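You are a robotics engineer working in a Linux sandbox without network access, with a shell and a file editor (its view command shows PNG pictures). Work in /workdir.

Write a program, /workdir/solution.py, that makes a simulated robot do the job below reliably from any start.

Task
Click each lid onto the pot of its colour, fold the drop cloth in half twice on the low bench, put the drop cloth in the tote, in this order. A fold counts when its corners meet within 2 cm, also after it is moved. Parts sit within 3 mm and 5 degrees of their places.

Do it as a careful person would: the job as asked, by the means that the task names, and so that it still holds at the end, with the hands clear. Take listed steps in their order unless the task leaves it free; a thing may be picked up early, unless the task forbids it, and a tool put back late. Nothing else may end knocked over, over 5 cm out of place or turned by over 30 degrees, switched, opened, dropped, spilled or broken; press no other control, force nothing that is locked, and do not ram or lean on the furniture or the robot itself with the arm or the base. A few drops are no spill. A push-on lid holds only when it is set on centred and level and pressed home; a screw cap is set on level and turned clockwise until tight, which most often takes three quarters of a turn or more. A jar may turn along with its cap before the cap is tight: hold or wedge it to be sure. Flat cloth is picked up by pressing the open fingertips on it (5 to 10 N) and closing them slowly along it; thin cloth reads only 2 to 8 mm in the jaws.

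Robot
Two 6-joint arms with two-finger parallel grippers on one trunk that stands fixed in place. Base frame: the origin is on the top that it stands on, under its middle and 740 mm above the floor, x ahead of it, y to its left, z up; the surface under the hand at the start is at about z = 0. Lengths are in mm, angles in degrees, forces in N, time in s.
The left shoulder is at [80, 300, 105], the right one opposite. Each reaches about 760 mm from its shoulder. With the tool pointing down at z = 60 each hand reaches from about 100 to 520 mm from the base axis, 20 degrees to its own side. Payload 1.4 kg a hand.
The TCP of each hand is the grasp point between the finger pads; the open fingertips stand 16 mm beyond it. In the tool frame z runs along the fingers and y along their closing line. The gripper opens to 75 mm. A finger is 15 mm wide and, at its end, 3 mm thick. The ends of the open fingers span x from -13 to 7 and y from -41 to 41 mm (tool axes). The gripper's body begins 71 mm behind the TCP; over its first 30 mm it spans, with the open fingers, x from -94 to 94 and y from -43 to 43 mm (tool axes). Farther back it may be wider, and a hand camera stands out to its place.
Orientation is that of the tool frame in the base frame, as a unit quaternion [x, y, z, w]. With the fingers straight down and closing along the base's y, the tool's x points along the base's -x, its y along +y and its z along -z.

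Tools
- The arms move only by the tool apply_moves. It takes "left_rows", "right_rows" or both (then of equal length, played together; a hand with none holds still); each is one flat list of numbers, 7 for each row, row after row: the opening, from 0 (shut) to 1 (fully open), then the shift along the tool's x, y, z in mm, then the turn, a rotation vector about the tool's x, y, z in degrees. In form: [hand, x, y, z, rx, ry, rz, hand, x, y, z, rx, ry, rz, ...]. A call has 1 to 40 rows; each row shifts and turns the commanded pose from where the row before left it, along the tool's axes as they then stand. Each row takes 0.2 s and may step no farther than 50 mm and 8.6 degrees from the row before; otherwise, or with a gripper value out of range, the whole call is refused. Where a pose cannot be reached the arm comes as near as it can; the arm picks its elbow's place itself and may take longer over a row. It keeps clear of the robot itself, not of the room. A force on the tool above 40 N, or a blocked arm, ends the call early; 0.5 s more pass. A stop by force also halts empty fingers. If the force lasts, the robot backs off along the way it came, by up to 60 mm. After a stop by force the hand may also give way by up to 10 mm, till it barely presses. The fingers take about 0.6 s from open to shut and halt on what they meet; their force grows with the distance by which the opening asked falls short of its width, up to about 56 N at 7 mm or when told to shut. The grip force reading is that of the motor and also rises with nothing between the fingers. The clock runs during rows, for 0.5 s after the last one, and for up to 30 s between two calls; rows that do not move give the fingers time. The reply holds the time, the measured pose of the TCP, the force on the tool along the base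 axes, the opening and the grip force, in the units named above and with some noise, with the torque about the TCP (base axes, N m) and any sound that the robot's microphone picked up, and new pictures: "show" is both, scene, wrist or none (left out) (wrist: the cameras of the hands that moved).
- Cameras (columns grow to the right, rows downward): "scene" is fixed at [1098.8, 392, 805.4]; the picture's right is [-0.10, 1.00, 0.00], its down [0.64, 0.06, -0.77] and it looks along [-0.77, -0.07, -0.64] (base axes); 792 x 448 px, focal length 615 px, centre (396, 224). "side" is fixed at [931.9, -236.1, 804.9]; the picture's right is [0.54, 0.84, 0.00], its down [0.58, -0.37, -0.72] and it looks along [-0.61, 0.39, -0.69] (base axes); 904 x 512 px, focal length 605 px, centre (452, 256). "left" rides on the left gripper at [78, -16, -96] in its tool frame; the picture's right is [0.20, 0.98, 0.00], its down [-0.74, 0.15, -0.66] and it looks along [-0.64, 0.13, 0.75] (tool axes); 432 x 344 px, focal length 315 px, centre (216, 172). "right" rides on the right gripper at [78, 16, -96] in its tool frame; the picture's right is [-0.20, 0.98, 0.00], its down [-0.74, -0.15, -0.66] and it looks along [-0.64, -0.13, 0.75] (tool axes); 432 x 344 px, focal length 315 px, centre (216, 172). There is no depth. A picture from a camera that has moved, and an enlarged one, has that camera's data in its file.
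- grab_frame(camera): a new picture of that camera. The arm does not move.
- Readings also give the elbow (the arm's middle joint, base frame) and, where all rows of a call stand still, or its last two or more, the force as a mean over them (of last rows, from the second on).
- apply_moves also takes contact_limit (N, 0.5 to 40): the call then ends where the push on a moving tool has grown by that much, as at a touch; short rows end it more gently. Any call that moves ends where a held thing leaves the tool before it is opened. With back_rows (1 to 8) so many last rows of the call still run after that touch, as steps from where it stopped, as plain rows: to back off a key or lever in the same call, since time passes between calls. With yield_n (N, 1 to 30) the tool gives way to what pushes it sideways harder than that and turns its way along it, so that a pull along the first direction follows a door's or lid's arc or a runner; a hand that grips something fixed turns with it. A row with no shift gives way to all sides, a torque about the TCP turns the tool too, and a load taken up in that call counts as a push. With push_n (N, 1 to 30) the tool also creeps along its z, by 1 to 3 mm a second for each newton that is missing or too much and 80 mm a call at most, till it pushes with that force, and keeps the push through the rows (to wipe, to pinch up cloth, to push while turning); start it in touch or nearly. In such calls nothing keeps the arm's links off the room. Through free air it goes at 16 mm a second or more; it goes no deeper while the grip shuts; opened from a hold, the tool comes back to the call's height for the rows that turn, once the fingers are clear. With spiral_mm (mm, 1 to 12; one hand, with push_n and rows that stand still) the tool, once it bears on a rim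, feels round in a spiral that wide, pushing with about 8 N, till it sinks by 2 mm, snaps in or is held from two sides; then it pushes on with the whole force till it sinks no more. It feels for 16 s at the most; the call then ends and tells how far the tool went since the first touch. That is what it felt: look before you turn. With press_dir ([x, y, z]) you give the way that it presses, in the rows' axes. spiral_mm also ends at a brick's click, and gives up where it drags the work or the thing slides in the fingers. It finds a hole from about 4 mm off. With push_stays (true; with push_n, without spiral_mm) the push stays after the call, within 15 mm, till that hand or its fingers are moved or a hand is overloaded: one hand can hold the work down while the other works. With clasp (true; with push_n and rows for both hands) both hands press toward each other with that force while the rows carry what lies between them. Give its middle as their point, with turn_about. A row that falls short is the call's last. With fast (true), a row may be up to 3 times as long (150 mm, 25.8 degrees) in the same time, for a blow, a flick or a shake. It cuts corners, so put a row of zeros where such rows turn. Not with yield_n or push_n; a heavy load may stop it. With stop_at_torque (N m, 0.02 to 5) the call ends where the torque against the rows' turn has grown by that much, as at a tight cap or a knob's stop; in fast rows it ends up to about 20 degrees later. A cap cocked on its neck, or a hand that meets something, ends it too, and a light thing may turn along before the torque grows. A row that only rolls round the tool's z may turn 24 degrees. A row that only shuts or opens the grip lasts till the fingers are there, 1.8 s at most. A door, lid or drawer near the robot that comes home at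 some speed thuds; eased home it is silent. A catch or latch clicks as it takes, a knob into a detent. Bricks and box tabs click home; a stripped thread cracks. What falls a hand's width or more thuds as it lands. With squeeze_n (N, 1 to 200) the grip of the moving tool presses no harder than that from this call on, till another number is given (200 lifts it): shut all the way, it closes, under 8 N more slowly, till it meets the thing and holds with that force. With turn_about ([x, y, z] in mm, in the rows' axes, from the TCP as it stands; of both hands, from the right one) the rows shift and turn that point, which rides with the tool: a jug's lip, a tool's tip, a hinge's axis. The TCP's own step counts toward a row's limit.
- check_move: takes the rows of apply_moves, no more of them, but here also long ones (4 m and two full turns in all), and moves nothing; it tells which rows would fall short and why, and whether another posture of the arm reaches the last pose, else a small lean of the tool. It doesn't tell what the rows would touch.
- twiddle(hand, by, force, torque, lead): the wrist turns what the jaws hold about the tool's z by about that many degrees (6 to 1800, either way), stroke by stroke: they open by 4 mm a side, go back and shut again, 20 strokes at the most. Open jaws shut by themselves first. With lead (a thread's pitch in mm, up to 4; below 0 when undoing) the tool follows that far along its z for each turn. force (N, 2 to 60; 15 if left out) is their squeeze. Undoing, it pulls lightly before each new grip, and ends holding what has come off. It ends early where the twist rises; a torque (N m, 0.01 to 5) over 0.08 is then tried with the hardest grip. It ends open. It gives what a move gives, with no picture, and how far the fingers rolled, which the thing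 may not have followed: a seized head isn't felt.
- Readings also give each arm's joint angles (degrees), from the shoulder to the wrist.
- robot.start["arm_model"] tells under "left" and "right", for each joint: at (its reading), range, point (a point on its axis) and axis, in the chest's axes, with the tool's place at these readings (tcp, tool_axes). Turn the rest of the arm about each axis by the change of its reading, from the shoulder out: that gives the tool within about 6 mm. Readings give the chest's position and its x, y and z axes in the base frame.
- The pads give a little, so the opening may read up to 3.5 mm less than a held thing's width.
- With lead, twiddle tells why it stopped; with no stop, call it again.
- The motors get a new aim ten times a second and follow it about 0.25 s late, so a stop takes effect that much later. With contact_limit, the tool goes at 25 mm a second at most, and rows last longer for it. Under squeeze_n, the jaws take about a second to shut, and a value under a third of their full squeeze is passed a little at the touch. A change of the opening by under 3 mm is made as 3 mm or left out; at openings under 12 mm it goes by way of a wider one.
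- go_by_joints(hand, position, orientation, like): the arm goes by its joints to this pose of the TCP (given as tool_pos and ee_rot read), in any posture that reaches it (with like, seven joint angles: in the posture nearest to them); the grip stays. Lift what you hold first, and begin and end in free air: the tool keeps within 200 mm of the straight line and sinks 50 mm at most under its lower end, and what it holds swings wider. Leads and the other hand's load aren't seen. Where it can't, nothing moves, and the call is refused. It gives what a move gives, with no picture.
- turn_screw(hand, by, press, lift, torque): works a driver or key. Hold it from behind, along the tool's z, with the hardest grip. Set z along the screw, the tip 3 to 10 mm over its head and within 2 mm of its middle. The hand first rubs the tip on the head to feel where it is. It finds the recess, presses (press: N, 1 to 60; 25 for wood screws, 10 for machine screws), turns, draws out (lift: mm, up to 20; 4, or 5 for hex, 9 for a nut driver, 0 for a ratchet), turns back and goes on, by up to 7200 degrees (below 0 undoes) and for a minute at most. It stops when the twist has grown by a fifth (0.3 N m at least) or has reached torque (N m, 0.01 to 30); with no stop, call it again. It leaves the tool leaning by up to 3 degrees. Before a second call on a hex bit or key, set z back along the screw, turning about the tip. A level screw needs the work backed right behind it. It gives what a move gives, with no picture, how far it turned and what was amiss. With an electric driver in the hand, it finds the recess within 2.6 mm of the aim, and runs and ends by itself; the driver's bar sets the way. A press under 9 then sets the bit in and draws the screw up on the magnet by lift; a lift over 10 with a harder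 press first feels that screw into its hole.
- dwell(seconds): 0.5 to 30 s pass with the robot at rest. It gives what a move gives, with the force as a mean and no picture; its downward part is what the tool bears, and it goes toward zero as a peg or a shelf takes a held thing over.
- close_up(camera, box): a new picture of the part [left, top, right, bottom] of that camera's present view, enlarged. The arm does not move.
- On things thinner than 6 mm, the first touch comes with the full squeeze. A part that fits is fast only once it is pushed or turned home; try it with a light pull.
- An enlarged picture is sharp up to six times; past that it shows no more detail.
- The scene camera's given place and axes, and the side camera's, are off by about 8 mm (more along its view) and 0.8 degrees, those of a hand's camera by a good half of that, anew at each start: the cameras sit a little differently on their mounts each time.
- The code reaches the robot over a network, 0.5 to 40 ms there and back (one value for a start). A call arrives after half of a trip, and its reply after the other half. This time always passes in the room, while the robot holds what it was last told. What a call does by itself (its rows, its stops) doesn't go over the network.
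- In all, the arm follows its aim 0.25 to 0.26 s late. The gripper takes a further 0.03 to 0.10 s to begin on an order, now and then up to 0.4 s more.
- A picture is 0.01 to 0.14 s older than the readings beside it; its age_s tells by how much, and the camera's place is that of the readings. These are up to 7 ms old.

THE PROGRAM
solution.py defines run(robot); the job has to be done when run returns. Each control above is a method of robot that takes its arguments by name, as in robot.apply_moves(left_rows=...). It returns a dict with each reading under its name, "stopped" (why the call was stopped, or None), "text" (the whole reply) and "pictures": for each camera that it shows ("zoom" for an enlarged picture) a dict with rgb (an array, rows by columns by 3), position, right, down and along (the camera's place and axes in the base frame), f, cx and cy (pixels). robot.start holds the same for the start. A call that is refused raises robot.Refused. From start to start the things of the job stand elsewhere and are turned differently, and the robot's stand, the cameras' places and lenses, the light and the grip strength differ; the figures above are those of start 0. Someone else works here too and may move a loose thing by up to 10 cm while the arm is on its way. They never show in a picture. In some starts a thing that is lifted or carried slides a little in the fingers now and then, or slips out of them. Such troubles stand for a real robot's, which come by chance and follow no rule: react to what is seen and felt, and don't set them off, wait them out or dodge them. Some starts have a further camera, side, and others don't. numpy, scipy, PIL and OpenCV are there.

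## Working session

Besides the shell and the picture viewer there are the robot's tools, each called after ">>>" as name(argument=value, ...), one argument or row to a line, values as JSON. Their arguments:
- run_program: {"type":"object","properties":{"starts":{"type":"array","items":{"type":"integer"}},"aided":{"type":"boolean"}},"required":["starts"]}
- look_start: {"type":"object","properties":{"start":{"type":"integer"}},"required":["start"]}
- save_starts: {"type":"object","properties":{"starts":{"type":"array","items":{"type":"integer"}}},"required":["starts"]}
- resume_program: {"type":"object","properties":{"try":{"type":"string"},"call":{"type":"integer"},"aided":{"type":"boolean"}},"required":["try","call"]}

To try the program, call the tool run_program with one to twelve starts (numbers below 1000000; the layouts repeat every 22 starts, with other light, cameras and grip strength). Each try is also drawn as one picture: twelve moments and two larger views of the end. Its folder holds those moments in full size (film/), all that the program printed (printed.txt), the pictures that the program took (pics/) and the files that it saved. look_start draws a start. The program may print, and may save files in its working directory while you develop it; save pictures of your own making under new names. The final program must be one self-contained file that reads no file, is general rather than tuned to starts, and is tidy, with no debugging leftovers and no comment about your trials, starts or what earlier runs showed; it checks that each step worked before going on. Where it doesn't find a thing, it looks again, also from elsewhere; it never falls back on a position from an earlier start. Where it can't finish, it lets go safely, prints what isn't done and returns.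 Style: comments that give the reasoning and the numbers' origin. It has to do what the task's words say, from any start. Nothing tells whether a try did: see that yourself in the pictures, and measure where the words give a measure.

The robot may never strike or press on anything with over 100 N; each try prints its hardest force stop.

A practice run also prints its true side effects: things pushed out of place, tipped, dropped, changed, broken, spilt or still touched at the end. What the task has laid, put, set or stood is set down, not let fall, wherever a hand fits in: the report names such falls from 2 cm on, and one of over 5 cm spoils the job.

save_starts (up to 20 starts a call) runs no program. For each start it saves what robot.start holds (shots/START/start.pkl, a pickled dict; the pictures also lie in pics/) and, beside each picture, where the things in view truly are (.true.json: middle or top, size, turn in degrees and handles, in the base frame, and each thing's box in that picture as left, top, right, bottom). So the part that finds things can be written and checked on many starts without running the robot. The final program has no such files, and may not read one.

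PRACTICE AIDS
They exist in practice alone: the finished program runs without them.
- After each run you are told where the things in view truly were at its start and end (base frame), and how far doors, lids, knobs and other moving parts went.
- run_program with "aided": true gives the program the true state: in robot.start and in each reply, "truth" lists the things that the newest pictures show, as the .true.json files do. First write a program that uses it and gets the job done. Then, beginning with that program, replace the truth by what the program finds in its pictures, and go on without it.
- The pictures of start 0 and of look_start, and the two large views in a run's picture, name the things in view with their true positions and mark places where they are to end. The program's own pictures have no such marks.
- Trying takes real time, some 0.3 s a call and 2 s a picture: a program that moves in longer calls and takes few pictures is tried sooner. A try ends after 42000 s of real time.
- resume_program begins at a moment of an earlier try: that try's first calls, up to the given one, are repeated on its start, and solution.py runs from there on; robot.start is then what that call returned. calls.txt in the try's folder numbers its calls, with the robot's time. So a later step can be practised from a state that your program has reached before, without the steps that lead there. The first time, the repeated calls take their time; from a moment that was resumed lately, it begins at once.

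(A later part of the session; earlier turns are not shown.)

```bash
cd /workdir/dev; cat > lm.py <<'E'
from kept import *
lib.note=lambda *a:None
from lib import *
room=lambda p:np.full(p.shape[:-1],99.);last=None
for d,pl,inw,tote,order in pickle.load(open('/tmp/ly11.pkl','rb')):
    if order is None: last=None;continue
    s=Shot.__new__(Shot);s.__dict__.update(d);C=Corner(pl,inw);R=turn(2,inw)
    ch=Chart(s,at_height(pl,0),110,room,.5,4*LAYER-1+3*tote,tote);t=ch.tips(C)@R
    T=(s.corners[order]-pl)@R;o=t[t[:,0].argmin()];k=norm((T-o)[:,:2]).argmin();off=(T[k]-o)[:2].round()
    mv=((s.corners[order]-last)@R)[:3,:2].round().astype(int).tolist() if last is not None and norm(s.corners[order][0]-last[0])<100 else ''
    print(s.name[4:],'cam off',off,'moved',mv);last=s.corners[order]
E
python3 lm.py; grep -n "def look_at" -A40 ../src/f_hands.py | cut -c1-170
```

```text
67:408 cam off [2. 1.] moved 
67:974 cam off [3. 1.] moved 
67:1011 cam off [ 3. -1.] moved [[-7, -1], [-23, -2], [-2, 7]]
67:1045 cam off [3. 1.] moved [[-6, -1], [-5, -1], [-9, -2]]
67:1081 cam off [4. 1.] moved [[-5, -2], [-5, -1], [-1, -3]]
67:1116 cam off [5. 1.] moved [[-6, 0], [-6, -1], [-7, 1]]
70:841 cam off [5. 4.] moved 
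70:890 cam off [3. 3.] moved [[-2, -7], [-2, -7], [-20, 14]]
70:952 cam off [2. 3.] moved [[-2, -12], [-5, -11], [-4, -20]]
70:1028 cam off [3. 3.] moved [[-10, -8], [-11, -6], [-14, -11]]
72:609 cam off [ 6. -1.] moved 
72:645 cam off [ 6. -2.] moved [[-4, -1], [-4, -1], [-7, 0]]
72:705 cam off [17.  5.] moved 
75:574 cam off [ 2. -1.] moved 
75:607 cam off [3. 0.] moved [[-5, 2], [-5, 1], [-6, 1]]
75:667 cam off [-1.  3.] moved 
75:729 cam off [1. 2.] moved [[-6, 3], [-6, 1], [-10, 0]]
76:534 cam off [ 1. -3.] moved 
76:567 cam off [ 1. -3.] moved [[-16, -10], [-16, -12], [-25, -14]]
76:600 cam off [-1. -2.] moved [[-17, -2], [-16, 0], [-13, -9]]
76:671 cam off [ 3. -2.] moved [[2, 23], [3, 27], [-2, 34]]
76:704 cam off [ 3. -1.] moved [[-6, 3], [-5, 2], [-8, 2]]
76:1035 cam off [ 1. -0.] moved 
76:1068 cam off [ 0. -2.] moved [[-5, -1], [-5, 0], [0, -11]]
76:1125 cam off [ 4. -6.] moved 
78:379 cam off [7. 2.] moved 
78:451 cam off [8. 0.] moved [[7, -9], [3, -8], [6, 5]]
82:880 cam off [ 0. -0.] moved 
82:914 cam off [4. 5.] moved [[-9, 5], [-8, 8], [-40, 58]]
82:982 cam off [3. 5.] moved [[14, -4], [16, -4], [28, -2]]
82:1016 cam off [6. 6.] moved [[-9, 0], [-9, -1], [-14, -3]]
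87:411 cam off [7. 4.] moved 
87:444 cam off [6. 3.] moved [[-5, 0], [-6, 1], [-6, 1]]
87:489 cam off [8. 4.] moved [[3, 0], [-1, -2], [2, -11]]
87:532 cam off [7. 3.] moved [[7, -10], [5, -10], [5, -8]]
87:564 cam off [7. 4.] moved [[-6, 0], [-5, 1], [-5, 1]]
87:1003 cam off [6. 5.] moved 
87:1037 cam off [6. 5.] moved [[-4, 1], [-5, 0], [-15, 2]]
87:1094 cam off [-7. -4.] moved 
186:    def look_at(self, arm, target, yaw, cloth, distance=270, plumb=False):
187-        """A steep picture of a place from about that far, facing about this way; None if the camera
188-        cannot get there. For a plumb one the hand may also swing sideways."""
189-        off, lean, swing, far = grid(np.arange(-90, 91, 15), np.arange(-25, 46, 10),
190-                                     np.arange(-45, 46, 15) if plumb else [0], np.arange(220, 461, 40))
191-        tools, mount = tool_axes(yaw + off * DEG, lean * DEG, swing * DEG), self.mounts[arm]
192-        sight = tools @ (mount.ray(mount.size * [0.5, 0.28]) @ mount.tool)
193-        q = arm.inverse(target - far[:, None] * sight - tools @ mount.mount[0], tools)
194-        cost = np.abs(off) / 12 + np.abs(swing) / 25 + np.abs(far - distance) / 30
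195-        cost += (30 if plumb else 12) * (1 + sight[:, 2])
196-        cost += shortfall(arm.room_in_joints(q) / DEG, 12, 4)
197-        # Pots and tote, 62 mm high, should not stand in the line of sight.
198-        cost += shortfall(self.room(target + 62 * sight / sight[:, 2:]), 45, -np.inf) / 6
199-
200-        def go():
201-            free = np.flatnonzero(self.is_free(arm, q, 20))
202-            for k in free[np.argsort(cost[free])][:8]:
203-                path = self.route(arm, q[k])
204-                if path is not None and self.follow({arm: path}, 260):
205-                    return self.hand_shot(arm)
206-            return None
207-
208-        return self.among(cloth, go)
209-
210-    def press_on(self, arm, place, tool):
211-        """From just above: presses the fingertips on the cloth. False if one stands on a thing."""
212-        self.straight(arm, place + 7 * UP - tool @ TIP, tool, speed=50, rest=1)
213-        self.settle(arm, place + 6 * UP, 3, 3)
214-        self.dip(arm, arm.tip[2] - place[2])
215-        self.bear(arm, -PRESS * UP)
216-        arm.wish = tool
217-        note('pressed', arm.tip - place, self.reply[arm.name + '_force'], 'level', np.arcsin(arm.pose[1][2, 1]) / DEG)
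218-        # The joints' friction adds up to 7 N to what the press reads.
219-        if self.reply[arm.name + "_force"][2] > PRESS + 11:
220-            self.bear(arm, 0 * UP, 2)
221-            return False
222-        return True
223-
224-    def sweep_finger(self, arm, sweep):
225-        """Narrows the jaws while the hand moves along, so that one fingertip stays where it is
226-        and the other goes about this way. The jaws follow only steps of over 3 mm."""
```

```bash
cd /workdir/dev; cat > pv2.py <<'E'
from kept import *
ims=[]
for a in sys.argv[2:]:
    st,cs=a.split(':');S=shots(sys.argv[1]+'_start'+st)
    for c in cs.split(','):
        s=min((s for s in S if s.hand),key=lambda s:abs(s.call-int(c)));im=cv2.resize(s.rgb,(360,287)).copy()
        ims.append(label(im,s.name[4:]))
sheet(ims,5,'/workdir/view/a.png')
E
python3 pv2.py 117 72:708,711 75:735,738 83:374,377,650,653 78:456,459,1000,1040 82:444,452,470; cd ..; sh dev/r.sh 117_start82 440 523 120 | grep -E "shut|behind|pressed" | head -20;  sh dev/r.sh 117_start83 636 668 120 | grep stack | head -5;  sh dev/r.sh 117_start78 992 1045 120 | grep -E "stack|top fit" | head -14
```

```text
447: pressed [-1.9 1.7 -1 ] [-1.4,1.9,5.8] level 3.93
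450: shut [248.8 86.5 0.7] 1.80 56.30
451: # shut left tip [23.5 -1.4 -0.3] o 1.80 {0: [26,-12,17],3: [27,4,7]}
467: pressed [-0.3 2.5 0.1] [0.9,0.5,9.5] level 6.50
470: shut [248.3 85.3 0.8] 1.80 55.80
471: # shut left tip [30.6 -2.8 -0.1] o 1.80 {0: [32,-7,20],3: [33,1,10]}
487: pressed [-0.6 3.1 -1 ] [-0.1,0.7,10.1] level 3.77
490: shut [233.9 84.5 1.1] 1.80 56.30
491: # shut left tip [25.1 -1.1 0.2] o 1.80 {0: [28,-5,17],3: [18,3,2]}
508: pressed [-1.5 1.7 0.4] [-0.3,0.7,10.2] level 7.37
511: shut [233.1 81.5 0.6] 1.80 55.80
512: # shut left tip [32.5 -2.8 -0.4] o 1.80 {0: [34,-8,20],3: [35,6,8]}
647: stack 0.40 ([261.8 62.7] in 29  0.00 hems [2.1 3 ]) expected [269 59.2 1 ]
650: stack 0.75 ([272 59.2] in 41  0.00 hems [3 3.]) expected [269 59.2 1 ]
653: stack 0.43 ([266.5 59.7] in 38  0.00 hems [3 3.]) expected [272 59.2 1 ]
656: stack 0.78 ([272 59.2] in 41  0.00 hems [3 3.]) expected [272 59.2 1 ]
659: stack 0.40 ([263.1 61.4] in 32  0.00 hems [2.1 3 ]) expected [272 59.2 1 ]
999: stack 0.59 ([330.3 289.5] in 287  0.00 hems [1.3 1.7]) expected [343.7 278.7 1 ]
1002: stack 0.45 ([331.8 290.7] in 284  0.00 hems [1.1 1.1]) expected [330.3 289.5 1 ]
1004: stack 0.43 ([332.4 289.5] in 286  0.00 hems [0.7 0.9]) expected [330.3 289.5 1 ]
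1006: stack 0.43 ([331.1 288.8] in 285  0.00 hems [0.6 0.5]) expected [330.3 289.5 1 ]
1011: stack 0.60 ([331.5 288.5] in 287  0.00 hems [0.8 1.7]) expected [330.3 289.5 1 ]
1021: stack 0.70 ([318.9 283.6] in 301  0.00 hems [2.5 3 ]) expected [331.5 288.5 1 ]
1021: top fit 0.48 [48.4]
1035: stack 0.69 ([331.1 299.5] in 285  0.00 hems [2.3 1.8]) expected [318.9 283.6 1 ]
1038: stack 0.46 ([335.1 300.4] in 268  0.00 hems [1.2 1.1]) expected [331.1 299.5 1 ]
1040: stack 0.40 ([334.4 300.1] in 270  0.00 hems [1.2 1 ]) expected [331.1 299.5 1 ]
1042: stack 0.47 ([334.8 300.2] in 269  0.00 hems [1.1 0.5]) expected [331.1 299.5 1 ]
```

View /workdir/view/a.png

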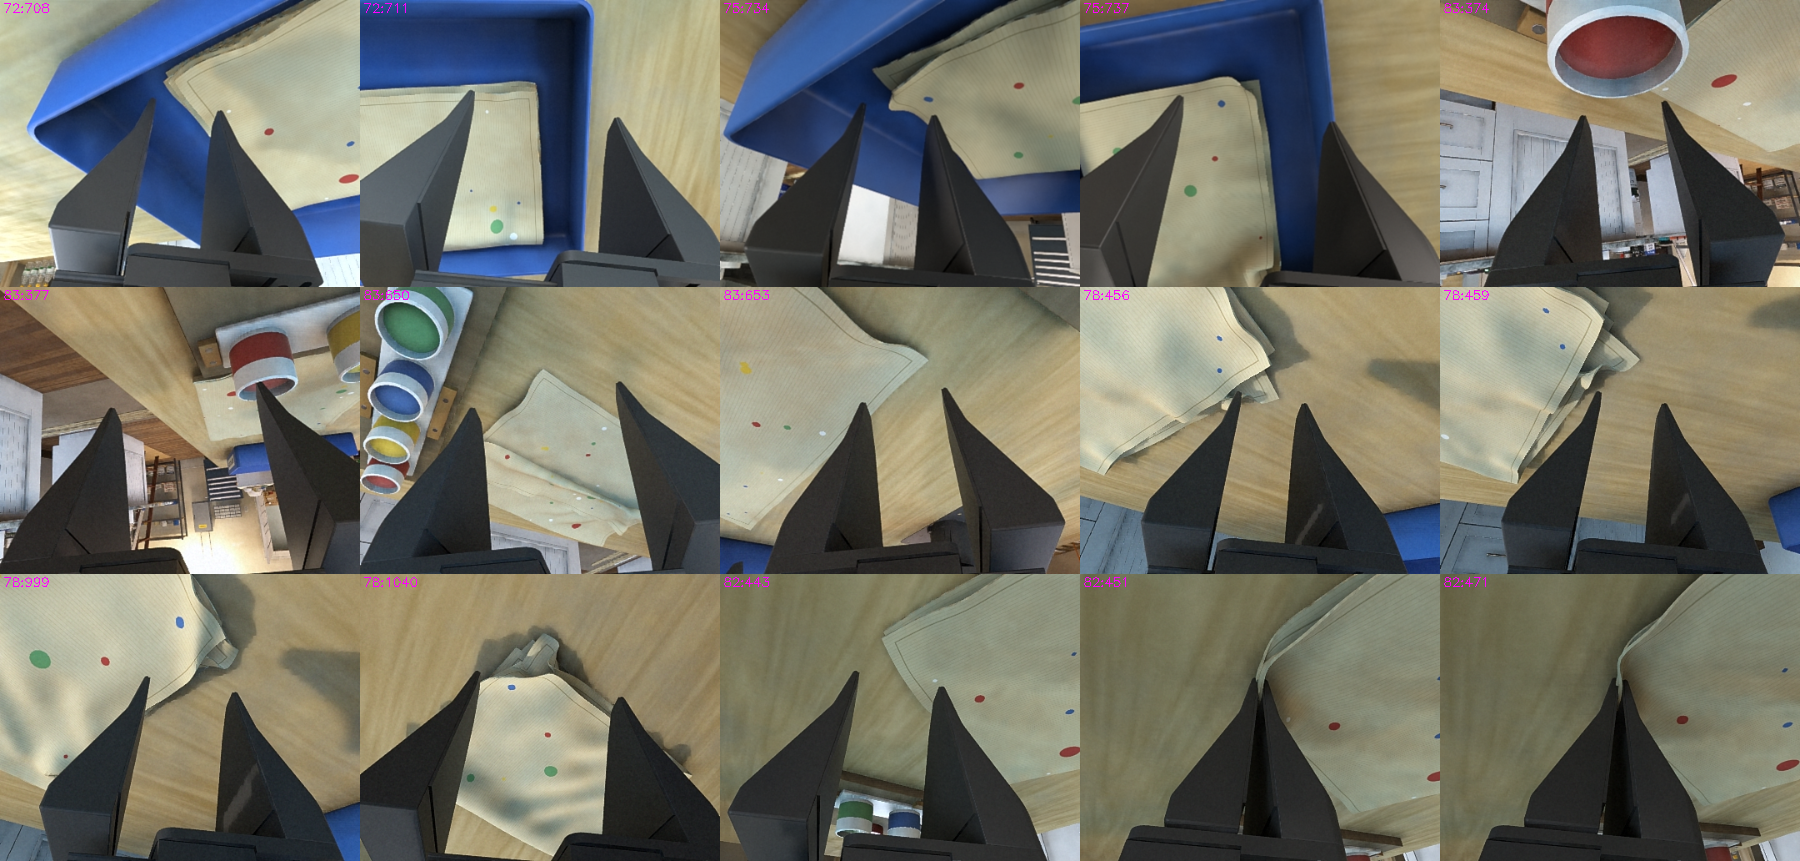

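```bash
cd /workdir/dev; python3 ly11.py 116 117; cat > tk.py <<'E'
from kept import *
lib.note=lambda *a:None
from lib import *
room=lambda p:np.full(p.shape[:-1],99.)
def bend(self,outline,top):
    depth,tilt=grid(np.arange(4,24,0.5),np.arange(-30,31,10)*DEG)
    inward=along(outline.inward+tilt)[:,None]
    line=outline.place+top+depth[:,None,None]*along(outline.inward)+np.arange(-5,6)[:,None]*np.cross(UP,inward)
    light=self.light+0.3*self.pale
    deep,inner,near,far=(self.at(light,line+k*inward) for k in (2.5,1,-1,-2.5))
    st=np.clip((np.minimum(deep,inner)-np.maximum(near,far))/0.06,-0.5,1).mean(1)
    return depth[st.argmax()],st.max(),tilt[st.argmax()]/DEG
out=[]
for d,pl,inw,tote,order in pickle.load(open('/tmp/ly11.pkl','rb')):
    s=Shot.__new__(Shot);s.__dict__.update(d);C=Corner(pl,inw);R=turn(2,inw)
    ch=Chart(s,at_height(pl,0),110,room,.5,(4 if order else 2)*LAYER-1+3*tote,tote);top=ch.top_corner(C)
    if top is None: continue
    T=(s.corners-pl-top)@R;T=T[norm(T)<60]
    b=bend(ch,C,top)
    out.append((b[1],'%s d %.1f fit %.2f tilt %.0f %s'%(s.name[2:],*b,(((s.corners[order[3]]-pl-top)@R)[None] if order else T).round().astype(int).tolist())))
for o in sorted(out)[::-1][:62]: print(o[1].replace(', ',','))
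print(len(out))
E
python3 tk.py
```

```text
183 82
7/87:916 d 10.5 fit 1.00 tilt -10 [[21,6,2],[1,1,0]]
7/87:564 d 10.0 fit 1.00 tilt 0 [[19,1,4]]
7/87:444 d 10.0 fit 1.00 tilt 0 [[18,3,6]]
7/86:739 d 4.0 fit 1.00 tilt 30 [[4,3,0],[18,-1,2]]
7/83:349 d 4.0 fit 1.00 tilt -10 [[4,-4,11],[4,-2,0]]
7/82:982 d 10.5 fit 1.00 tilt 0 [[13,10,12]]
7/82:880 d 20.5 fit 1.00 tilt -30 [[19,-15,15]]
7/82:432 d 10.0 fit 1.00 tilt -20 [[19,9,2],[5,10,0]]
7/78:915 d 10.5 fit 1.00 tilt 10 [[8,-3,0],[19,-4,3]]
7/78:451 d 4.0 fit 1.00 tilt -10 [[6,-1,14]]
7/78:379 d 5.0 fit 1.00 tilt 0 [[8,-1,17]]
7/78:296 d 4.0 fit 1.00 tilt -10 [[6,-1,1],[8,-1,0]]
7/76:671 d 13.0 fit 1.00 tilt 0 [[27,-17,3]]
7/76:600 d 12.5 fit 1.00 tilt 0 [[-10,4,9]]
7/76:567 d 16.5 fit 1.00 tilt 20 [[2,7,7]]
7/76:447 d 10.0 fit 1.00 tilt 0 [[0,6,0],[18,5,2]]
7/75:729 d 12.0 fit 1.00 tilt -10 [[15,-5,10]]
7/70:952 d 4.0 fit 1.00 tilt 30 [[7,-4,15]]
7/70:890 d 4.0 fit 1.00 tilt 0 [[3,0,15]]
7/70:841 d 10.0 fit 1.00 tilt 0 [[13,1,13]]
7/70:753 d 4.5 fit 1.00 tilt 0 [[-1,-1,0],[3,4,2]]
7/70:1028 d 11.0 fit 1.00 tilt 20 [[-8,-19,13]]
7/67:328 d 5.0 fit 1.00 tilt 30 [[13,3,2],[4,6,0]]
7/66:1043 d 5.0 fit 1.00 tilt 0 [[-1,-1,0],[8,0,2]]
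6/63:848 d 4.0 fit 1.00 tilt 0 [[245,-10,16]]
6/63:766 d 9.5 fit 1.00 tilt 30 [[206,-70,0]]
6/62:765 d 6.5 fit 1.00 tilt 0 [[-6,-3,0],[4,1,2]]
6/59:618 d 4.0 fit 1.00 tilt 20 [[4,2,18]]
6/57:417 d 4.0 fit 1.00 tilt 0 [[7,8,16]]
6/55:839 d 4.0 fit 1.00 tilt 10 [[-36,-32,19]]
6/55:778 d 5.5 fit 1.00 tilt -10 [[6,-1,16]]
6/55:745 d 5.0 fit 1.00 tilt 0 [[6,-1,16]]
6/55:712 d 5.5 fit 1.00 tilt -10 [[7,2,15]]
6/55:625 d 4.0 fit 1.00 tilt 10 [[6,1,3],[4,-3,2]]
6/55:565 d 6.0 fit 1.00 tilt -10 [[-7,-1,15],[-5,-5,0]]
6/55:560 d 7.0 fit 1.00 tilt 20 [[8,0,0],[2,13,0]]
6/55:456 d 10.5 fit 1.00 tilt 10 [[-3,-4,16],[-10,1,0]]
6/55:451 d 7.0 fit 1.00 tilt 10 [[15,1,2],[3,8,0]]
6/55:1188 d 5.0 fit 1.00 tilt 0 [[3,0,0],[10,0,10]]
6/51:974 d 4.0 fit 1.00 tilt -20 [[15,-5,2],[7,-12,0]]
6/51:1278 d 4.0 fit 1.00 tilt 10 [[-8,-4,6]]
6/51:1222 d 6.5 fit 1.00 tilt 0 [[18,2,5]]
6/51:1188 d 5.5 fit 1.00 tilt 0 [[16,-2,5]]
6/51:1071 d 4.5 fit 1.00 tilt 0 [[16,-3,1],[10,8,1]]
6/50:423 d 10.0 fit 1.00 tilt 0 [[16,-1,2],[2,0,0]]
6/47:387 d 4.0 fit 1.00 tilt 0 [[3,-1,13],[5,7,0]]
6/47:1120 d 4.5 fit 1.00 tilt 0 [[8,-2,0],[10,13,0]]
6/46:1077 d 16.5 fit 1.00 tilt 30 [[-13,54,0]]
6/46:1042 d 12.0 fit 1.00 tilt -30 [[-6,52,6]]
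6/44:540 d 13.0 fit 1.00 tilt 30 [[-32,33,4],[-30,10,0]]
6/47:392 d 11.5 fit 1.00 tilt 0 [[-2,-1,15],[-6,-9,0]]
7/67:1011 d 14.0 fit 1.00 tilt -10 [[5,1,18]]
7/76:1125 d 4.0 fit 0.99 tilt 0 [[-7,-16,8]]
6/57:489 d 4.5 fit 0.99 tilt 20 [[7,6,21]]
6/59:324 d 10.0 fit 0.98 tilt 20 [[17,-3,2],[6,1,0]]
7/67:894 d 6.0 fit 0.98 tilt -10 [[9,3,2],[-2,4,0]]
6/51:535 d 23.5 fit 0.98 tilt 0 [[-9,4,7],[-20,-2,0]]
7/67:974 d 14.5 fit 0.98 tilt 30 [[9,-3,19]]
7/67:1045 d 12.5 fit 0.98 tilt 0 [[3,1,17]]
6/62:319 d 12.0 fit 0.97 tilt -10 [[-12,1,12],[-14,0,0]]
6/59:1342 d 5.5 fit 0.97 tilt 0 [[9,-4,5]]
7/76:704 d 11.5 fit 0.96 tilt -10 [[24,6,4]]
183
```

```bash
cd /workdir/dev; cat > tk2.py <<'E'
from kept import *
import os
lib.note=lambda *a:None
from lib import *
room=lambda p:np.full(p.shape[:-1],99.)
if not os.path.exists('/tmp/tk.pkl'):
  D=[]
  for d,pl,inw,tote,order in pickle.load(open('/tmp/ly11.pkl','rb')):
    s=Shot.__new__(Shot);s.__dict__.update(d);C=Corner(pl,inw);R=turn(2,inw)
    ch=Chart(s,at_height(pl,0),110,room,.5,(4 if order else 2)*LAYER-1+3*tote,tote);top=ch.top_corner(C)
    if top is None: continue
    T=(s.corners-pl-top)@R
    if not order: T=T[norm(T)<60]
    if not len(T): continue
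    t=T[order[3]] if order else T[T[:,2].argmax()]
    u=np.arange(-10,40,.5);v=np.arange(-25,25,.5);P=pl+top+u[:,None,None]*R[:,0]+v[:,None]*R[:,1]
    D.append((s.name[2:],t,ch.at(ch.light+.3*ch.pale,P)))
  pickle.dump(D,open('/tmp/tk.pkl','wb'))
D=pickle.load(open('/tmp/tk.pkl','rb'))
def bend(im):
    depth,tilt=grid(np.arange(4,20,0.5),np.arange(-20,21,10)*DEG)
    inward=along(tilt)[:,None]
    line=depth[:,None,None]*along(0.)+np.arange(-7,8)[:,None]*np.cross(UP,inward)
    at=lambda p:map_coordinates(im,[(p[...,0]+10)*2,(p[...,1]+25)*2],order=1)
    deep,inner,near,far=(at(line+k*inward) for k in (3,1.2,-1.2,-3))
    st=np.clip((np.minimum(deep,inner)-np.maximum(near,far)-np.maximum(deep-inner,0)-np.maximum(near-far,0))/0.12,-0.5,1).mean(1)
    return depth[st.argmax()],st.max()
R=sorted([(bend(im),n,t,im) for n,t,im in D],key=lambda r:-r[0][1])
ims=[]
for b,n,t,im in R[:56]+[r for r in R[56:] if 11<r[2][0]<30 and abs(r[2][1])<12][:14]:
    g=cv2.resize(np.clip((im-np.median(im[60:]))*260+190,0,255).astype(np.uint8),(140,140));g=np.dstack([g]*3)
    cv2.circle(g,(int((t[1]+25)*2.8),int((t[0]+10)*2.8)),2,(0,200,0),-1);cv2.circle(g,(70,28),2,(255,255,0),1);cv2.circle(g,(70,int((b[0]+10)*2.8)),1,(255,0,0),-1)
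    ims.append(label(g,'%.2f d%.0f t%d z%d'%(b[1],b[0],t[0],t[2])))
sheet(ims,14,'/workdir/view/a.png')
E
python3 tk2.py
```

```text
(no output)
```

View /workdir/view/a.png

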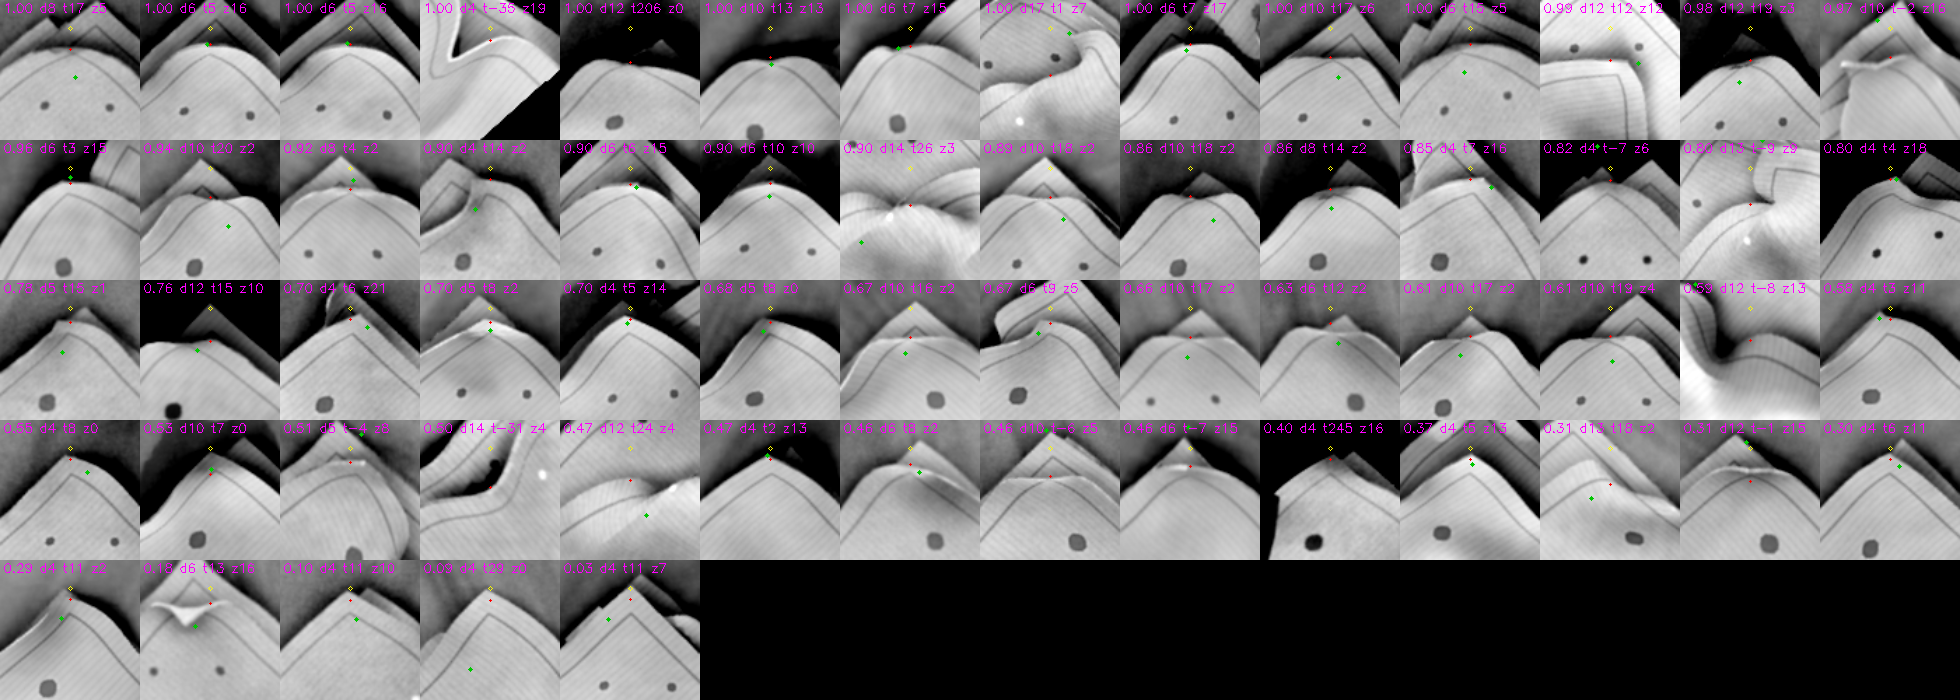

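```bash
cd /workdir/dev; python3 lc2.py 116 117; cat > lc4.py <<'E'
from kept import *
lib.note=lambda *a:None
from lib import *
room=lambda p:np.full(p.shape[:-1],99.);o=[]
for r in pickle.load(open('/tmp/lc2.pkl','rb')):
    ds=[]
    for d,pl,inw,arm,h in r:
        s=Shot.__new__(Shot);s.__dict__.update(d);R=turn(2,inw)
        ch=Chart(s,at_height(pl,0),115,room,.9)
        ds.append(int(ch.at(ch.bare-ch.cloth,pl+np.outer(np.arange(.5,26),R[:,0])).sum()))
    T=(s.corners-pl)@R;v=T[(norm(T[:,:2])+5*T[:,2]).argmin()]
    o.append((ds[::-1],int(v[0])))
print(str(sorted(o)).replace(' ',''))
E
python3 lc4.py; cat > lf.py <<'E'
from kept import *
import re
from lib import *
ims=[]
for f in sorted(glob.glob('/workdir/runs/'+sys.argv[1]+'*/notes.txt')):
    run=f.split('/')[-2];L=open(f).read().split('\n');S={s.call:s for s in shots(run) if s.hand};on=False
    for l in L:
        if '## creep' in l: on=True
        if '## laid' in l or '## trouble' in l: on=False
        p=re.search(r'^(\d+): stack (\S+) Corner\(\[(.*?)\] in (-?\d+).*expected \[(.*?)\]',l)
        if p: P=p
        h=re.search(r'^(\d+): +# placed',l)
        if h and on:
            for c in (int(P[1]),int(h[1])):
                s=S[c];im=s.rgb.copy()
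                for pt,col in ((np.r_[np.array(P[3].split(),float),1],(255,0,0)),(np.array(P[5].split(),float),(0,0,255))):
                    cv2.circle(im,tuple(int(x) for x in s.pixel(pt)),3,col,-1)
                ims.append(label(cv2.resize(im[:260],(300,180)),s.name[4:]+' '+P[2]))
sheet(ims,6,'/workdir/view/a.png')
E
python3 lf.py 117
```

```text
78
[([0,0,0],-3),([0,0,0],2),([0,1],5),([0,1,1],1),([0,1,3],1),([1,0,3],3),([1,0,4],0),([1,1,1],2),([1,2,2],-3),([1,2,4],4),([1,2,4],5),([2,1,2],2),([2,2,2],4),([2,2,2],5),([2,2,3],3),([2,2,3],3),([2,3,3],1),([2,3,4],2),([2,3,4],4),([2,3,8],9),([3,1,8],6),([3,3,3],3),([3,3,3],7),([3,3,4],7),([3,3,4],7),([3,3,4],11),([3,3,5],4),([3,3,5],6),([3,4,5],3),([3,4,5],8),([3,7,9],4),([4,3,2],4),([4,3,3],-2),([4,3,3],6),([4,4,5],6),([4,4,5],8),([4,4,6],2),([4,5,5],6),([4,6,6],7),([4,8,4],6),([5],5),([5,4,4],-1),([5,5,4],6),([5,5,5],7),([5,5,8],1),([6],4),([6,5,9],4),([6,6,6],8),([6,10,2],13),([7,6,7],10),([7,7,8],10),([8,7,6],10),([8,7,7],3),([8,10,9],7),([9],5),([9,6,6],9),([9,9,9],11),([9,15,14],1),([10,8,8],7),([10,9],6),([10,10,10],15),([11,10,7],3),([11,10,9],10),([11,12,13],15),([12,5,7],3),([12,10,8],8),([12,12],15),([12,12,11],12),([12,12,13],19),([12,12,13],21),([12,21,14],6),([13,5,6],28),([13,14,13],8),([15,11,6],8),([17],14),([17,7,6],27),([21,20],32),([22,6,5],26)]
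```

View /workdir/view/a.png

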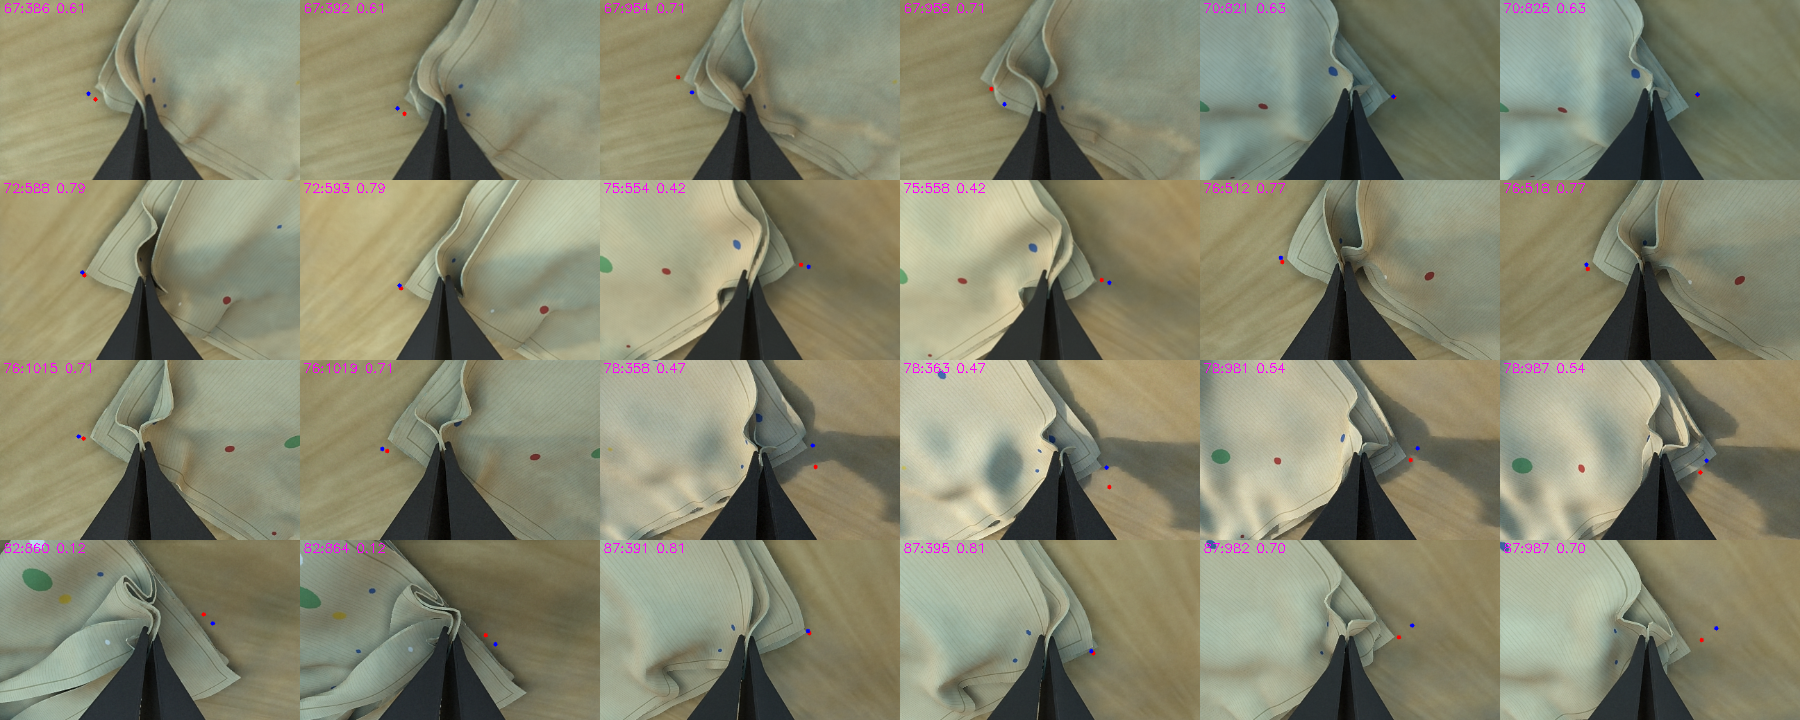

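```bash
cd /workdir; cat > /tmp/p.py <<'E'
from sub import *
g='g_chart.py';f='i_fold.py'
sub(g,'''class Corner:
''','''def shift_onto(few, many, guess):
    """The shift that lays a few corners on their like among many, if there is one near this guess."""
    shifts = (many[:, None] - few).reshape(-1, 3)
    misses = [norm((few + shift)[:, None] - many).min(1).mean() + norm(shift - guess) / 2 for shift in shifts]
    return shifts[np.argmin(misses)] if min(misses, default=np.inf) < 9 else guess


class Corner:
''')
sub(g,'''        self.height = 1.0  # at which''','''        self.tuck = 0.0  # how far inside the meeting of its edges the top layer's bent tip lies
        self.height = 1.0  # at which''')
between(g,'''    @property
    def known(self):''','''    @property
    def square(self):''','''    def outermost(self, ways):
        return ways[(ways @ along(self.inward)).argmin()]

    @property
    def top_tip(self):
        return self.tips.mean(0) if self.top is None else self.top + self.tuck * along(self.inward)

    @property
    def lower_tips(self):
        return self.tips if self.top is None or self.tuck > 9 else self.tips[norm(self.tips - self.top) > 5]

    @property
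    def known(self):
        return np.vstack([self.under, self.top_tip, self.tips])

    @property
    def pair(self):
        """The lower and the top corner in a stack of two. A covered one lies inside the top layer's
        edges; the place where it was last seen is no surer than the aim, so both count."""
        top = self.top_tip
        jut = ((top - self.tips) @ self.edges.T).max(1)
        covered = top + np.clip(0.7 * (self.under[0] - top) @ self.edges.T, 0, 15) @ self.edges
        return np.array([self.tips[jut.argmax()] if jut.max() > 2.5 else covered, top])

    def cover(self, ways):
        """Notes the ways to covered corners; they cannot lie outside the outline."""
        self.under = np.maximum(ways @ self.edges.T, (self.tips @ self.edges.T).min(0, initial=0)) @ self.edges

    @property
    def rest(self):
        """The known corners but for the top layer's."""
        return np.vstack([self.under, self.lower_tips])

    @property
    def gap(self):
        """How far the top layer's corner lies from the farthest of the others."""
        return np.inf if self.top is None else norm(self.known - self.top_tip).max()

''')
sub(g,'''        for up in (0, 30, 62):
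''','''        for up in (0,) if on_blue else (0, 30, 62):
''')
sub(g,'''        corner.height = expected.height
''','''        corner.tuck, corner.height = expected.tuck, expected.height
''')
sub(g,'''        return corner if fits.max() > 0.5 else None
''','''        # A ragged outline will do, if the stitch lines bear it out.
        return corner if fits.max() > (0.33 if corner.hems.min() > 0.0045 else 0.5) else None

    def missing(self, corner):
        """How much of a lone corner's tip is bent away."""
        return self.at(self.bare - self.cloth, corner.place + np.outer(np.arange(0.5, 26), along(corner.inward))).sum()
''')
sub(g,'''        fit = np.minimum(sides[:5], maximum_filter1d(sides[5:], 5, 0)).max(0)
''','''        fit = np.minimum(sides[:5], maximum_filter1d(sides[5:], 5, 0)).max(0)
        fit *= self.at(cv2.dilate(self.cloth, self.disc(7)), outline.place + ways) > 0.5
''')
sub(g,'''    def best_fits(self''','''    def bend(self, outline):
        """How far inside its corner a stack's top layer ends bluntly, or 0."""
        depth, skew = grid(np.arange(4, 20, 0.5), np.arange(-20, 21, 10) * DEG)
        inward = along(outline.inward + skew)[:, None]
        line = (outline.place + outline.top + depth[:, None, None] * along(outline.inward)
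                + np.arange(-7, 8)[:, None] * np.cross(UP, inward))
        deep, inner, near, far = (self.at(self.light + 0.3 * self.pale, line + k * inward) for k in (3, 1.2, -1.2, -3))
        steps = np.clip((inner - near - np.abs(deep - inner) - np.abs(near - far)) / 0.12, -0.5, 1).mean(1)
        return depth[steps.argmax()] * (steps.max() > 0.55)

    def read_layers(self, stack):
        """Notes the corners that show in a steep view of a stack."""
        stack.top, stack.tips, stack.tuck = self.top_corner(stack), self.tips(stack), 0.0
        if stack.top is not None:
            bend, ways = self.bend(stack), stack.tips - stack.top
            # A tip that is tucked under lies a third farther in than its bend. One that does not
            # show stands up, which takes it as far from the others as 5 mm would.
            stack.tuck = 1.35 * bend or 5.0 * (norm(ways).min() > 5)
            # The ends of a bend, and creases, look like tips.
            false = (ways @ along(stack.inward) > max(bend - 3, 5)) & ((ways @ stack.edges.T).min(1) > -4)
            stack.tips = stack.top_tip[None] if false.all() else stack.tips[~false]

    def best_fits(self''')

sub(f,'AIM_NEAR, AIM_FAR, AIM_AGAIN = (-1, 5), (7, -4), (0, -5.5)','AIM_NEAR, AIM_FAR, AIM_AGAIN = (-5, 5), (9, -4), (2, -5.5)')
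sub(f,"also kept 8 mm back","also kept 10 mm back")
sub(f,'TWO_LAYERS = 1.85  # they hardly ever read less in the jaws, though a single one may read more',
 'TWO_LAYERS, ONE_LAYER = 1.65, 1.95  # in the jaws, two hardly ever read less and one seldom more')
between(f,'''        for again in range(4):
            tool, chart = self.approach(arm, corner, pinch, **options)''','''    def take_stack(''','''        sure = False
        for _ in range(4):
            tool, chart = self.approach(arm, corner, pinch, **options)
            seen = chart.stack(corner, 40)
            if seen and norm(seen.place - corner.place) < 25 and (seen.hemmed or not self.stowed):
                chart.anchor(seen)
                return seen, tool
            if self.stowed or sure and not seen:
                return corner, tool  # from close by, a pot or the tote's wall hides it
            if not seen:
                self.set_jaws({arm: JAW})
                shot = self.look_at(arm, corner.place, corner.inward, self.drapes(50))
                seen = shot and self.chart(shot, corner.place, 170).stack(corner, 105)
                sure = bool(seen) or self.room(corner.place) < 80
            corner = seen or corner
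        raise Trouble("a corner of the cloth is not in sight")

''')
sub(f,'''        shift = next(way for way in (lowest, stack.top, 13 * along(stack.inward)) if way is not None)
        return self.take_stack(arm, stack, skim(self.near.side, shift), spread=15, both_ways=True)
''','''        if lowest is None:
            lowest = 13 * along(stack.inward) if stack.top is None else (stack.top + stack.top_tip) / 2
        return self.take_stack(arm, stack, skim(self.near.side, lowest), spread=15, both_ways=True)
''')
between(f,'''                corner = self.chart_below(arm, expected, 115, 8).stack(''','''            if shifts:''','''                chart = self.chart_below(arm, expected, 115, 8)
                corner = chart.stack(expected, 45 if found else 70)
                note('lower', arm.name, expected.place, corner)
                if corner:
                    shifts.append(corner.place - expected.place)
                if corner and corner.hemmed:
                    corner.under = max(2, 1.5 * chart.missing(corner) - 6.5) * along(corner.inward)[None]
                    found[arm] = corner
''')
sub(f,'''        return found

    def span_of''','''        note('tucks', [norm(corner.under[0]).round() for corner in found.values()])
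        return {arm: corner for arm, corner in found.items() if norm(corner.under[0]) < 18}

    def span_of''')
sub(f,'''                corner.top, corner.tips = chart.top_corner(corner), chart.tips(corner)
''','''                chart.read_layers(corner)
''')
between(f,'''    def look_over(self''','''    def begin_anew''','''    def look_over(self, arm, lower, layers, single=True):
        """Measures what has just been laid on the lower corner. The hand still stands about as it
        did when it saw that one, so its camera tells where the covered corners lie. Beside a
        single new layer, the lower tips that still show tell it better."""
        chart = self.chart(self.hand_shot(arm), lower.place, 100, 0.6, LAYER)
        seen = chart.stack(lower, 40) or Corner(lower.place, lower.inward)
        see(self, 'over %s' % ((seen.place - lower.place) @ turn(2, lower.inward)), arm, lower, False)
        stack = self.measure_stack(arm, seen, layers)
        shift = seen.place - lower.place + chart.shift_of_tips(seen, stack.tips)
        stack.cover(lower.under - (shift_onto(stack.lower_tips, lower.tips, shift) if single else shift))
        note('gap', arm.name, stack.gap, 'spread', spread_of(stack.rest), 'tuck', stack.tuck, 'known', (stack.known @ turn(2, stack.inward))[:, :2].round().astype(int).tolist())
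        return stack

''')
between(f,'''        # From a little farther in, the held corners''','''        corner.under = pair +''','''        # From a little farther in, the held corners do not hide the lower ones. These may be drawn along.
        corner = lower[near]
        for back, up, reach in ((12, 21, 65), (5, 13, 25)):
            self.carry({near: [corner.place + self.beside(corner, AIM_AGAIN) + self.floor
                               + turn(2, corner.inward) @ (near.hold.inset + [back, 0, up])]}, speed=50, rest=1)
            chart = self.chart_below(near, corner, reach + 60, 20)
            corner = chart.stack(corner, reach) or corner
''')
sub(f,'return self.look_over(near, corner, 4)','return self.look_over(near, corner, 4, single=False)')
between(f,'''    def look_under(self''','''    def lift_off(''','''    def look_under(self, arm, stack, single):
        """Folds the held top of a stack back. Gives the rest, with all its corners as covered ones."""
        # A layer that only rides on the held one would flop over if it were lifted high.
        inward, apex, back = along(stack.inward), stack.place + self.floor, 90 if single else 58
        self.carry({arm: [arm.tip + back * (0.2 * inward + 0.3 * UP), apex + back * (inward + 0.55 * UP)]},
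                   speed=80, rest=1)
        shot = self.enlarge(self.hand_shot(arm), box_corners(apex + 25 * inward, [60, 60, 5]))
        chart = self.chart(shot, apex, 110, 0.5, LAYER)
        chart.hide(arm.tip - 18 * inward, inward)
        rest = chart.stack(stack, 30) or Corner(stack.place, stack.inward)
        chart.read_layers(rest)
        # With a layer gone, each edge of the outline has stayed or moved inward.
        pair, shift = stack.under[:2], -np.maximum((rest.place - stack.place) @ rest.edges.T, 0) @ rest.edges
        if single:
            shift = shift_onto(stack.lower_tips, rest.tips, shift)
        else:
            # If both upper layers have come up, the outermost tip belongs to the lowest two.
            sure = 1.0 if arm.opening > ONE_LAYER else 0.4
            shift += sure * (rest.outermost(rest.tips) - rest.outermost(pair) - shift)
        rest.cover(pair + shift)
        rest.under = rest.known
        note('rest spread', spread_of(rest.under), 'tuck', rest.tuck, 'known', (rest.under @ turn(2, rest.inward))[:, :2].round().astype(int).tolist())
        see(self, 'under %s' % (None if rest.top is None else rest.top @ turn(2, rest.inward)), arm, rest, False)
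        return rest

    def lay_top_again(self, arm, stack, single):
        """Lifts a stack's top layer, or else all down to the outermost, and lays that on the middle
        of the other corners. Gives the stack."""
        seen = self.take_top(arm, stack, None if single else stack.outermost(stack.tips))
        rest = self.look_under(arm, seen, single)
        shift = middle_of(rest.under) - 3 * along(rest.inward)  # a pinched tip rather drops short
        self.lower_onto({arm: rest}, 4, {arm: shift})
        self.let_go([arm], 45)
        self.pat({arm: Corner(rest.place + shift, rest.inward)})
        return self.look_over(arm, rest, 4, single)

    def match_stack(self, arm, stack):
        """Moves the upper ones of the four open corners till all meet. Gives the stack, and whether they do."""
        # On the bench, and while moves are left, some room is kept for the errors still to come.
        for spare in (0, 0, 0, 0) if self.stowed else (1.5, 1.5, 1, 0, 0, 0):
            loose = spread_of(stack.rest) > SPREAD_ALLOWED - spare
            if not loose and stack.gap < GAP_ALLOWED - spare:
                break
            # An outermost corner that is far from the two lowest is the third layer's.
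            third = loose and not self.stowed and norm(stack.under[:2] - stack.outermost(stack.tips)).min() > 7
            note('match', 'loose', loose, 'third', third, 'gap', stack.gap)
            if not third and (stack.gap < GAP_ALLOWED - spare or spread_of(stack.rest) > SPREAD_ALLOWED + 8):
                break
            try:
                stack = self.lay_top_again(arm, stack, single=not third)
            except Trouble:
                if arm.hold:
                    raise
                break
            see(self, 'squared')
        meet = spread_of(stack.rest) < SPREAD_ALLOWED and stack.gap < GAP_ALLOWED
        if not meet:
            self.begin_anew("the cloth's corners do not meet", arm, stack)
        return stack, meet

''')
E
PYTHONPATH=. python3 /tmp/p.py; python3 build.py exp/util.py; cd dev; cat > ly15.py <<'E'
from kept import *
lib.note=lambda *a:None
from lib import *
ims=[];room=lambda p:np.full(p.shape[:-1],99.);O=[]
for d,pl,inw,tote,order in pickle.load(open('/tmp/ly11.pkl','rb')):
    s=Shot.__new__(Shot);s.__dict__.update(d);C=Corner(pl,inw);R=turn(2,inw);z=(4 if order else 2)*LAYER-1+3*tote
    ch=Chart(s,at_height(pl,0),110,room,.5,z,tote);ch.read_layers(C);C.under=C.under[:0]
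    T=(s.corners-pl)@R
    if not order: T=T[norm(T)<90]
    true=norm(T[:,None]-T).max(initial=0);est=max(C.gap+2,spread_of(C.rest))
    O.append((order is not None,est,true))
    if (est<18)==(true<20.5) or not order and abs(est-true)<8: continue
    u=np.arange(0,80,.5);pts=at_height(pl,z)+(u-20)[:,None,None]*R[:,0]+(u-40)[None,:,None]*R[:,1]
    im=np.dstack([s.sample(s.rgb[...,j].astype(np.float32),pts) for j in range(3)]).clip(0,255).astype(np.uint8)
    for vs,col,r in((C.tips@R,(255,0,0),2),(T,(0,170,0),2),([] if C.top is None else [C.top_tip@R],(255,255,0),3)):
        for v in vs: cv2.circle(im,(int((v[1]+40)/.5),int((v[0]+20)/.5)),r,col,-1 if r<3 else 1)
    ims.append(label(im,s.name[4:]+' %s %.0f/%.0f'%('4' if order else '2',est,true)))
O=np.array(O);X=O[O[:,0]==1];print([[((X[:,1]<18)==a).dot((X[:,2]<20.5)*1==b*1+0*X[:,2]) if 0 else int((((X[:,1]<18)==a)&((X[:,2]<20.5)==b)).sum()) for b in(1,0)] for a in(1,0)])
sheet(ims[:44],11,'/workdir/view/a.png')
E
python3 ly15.py; cd ..; python3 build.py
```

```text
[[14, 9], [13, 46]]
```

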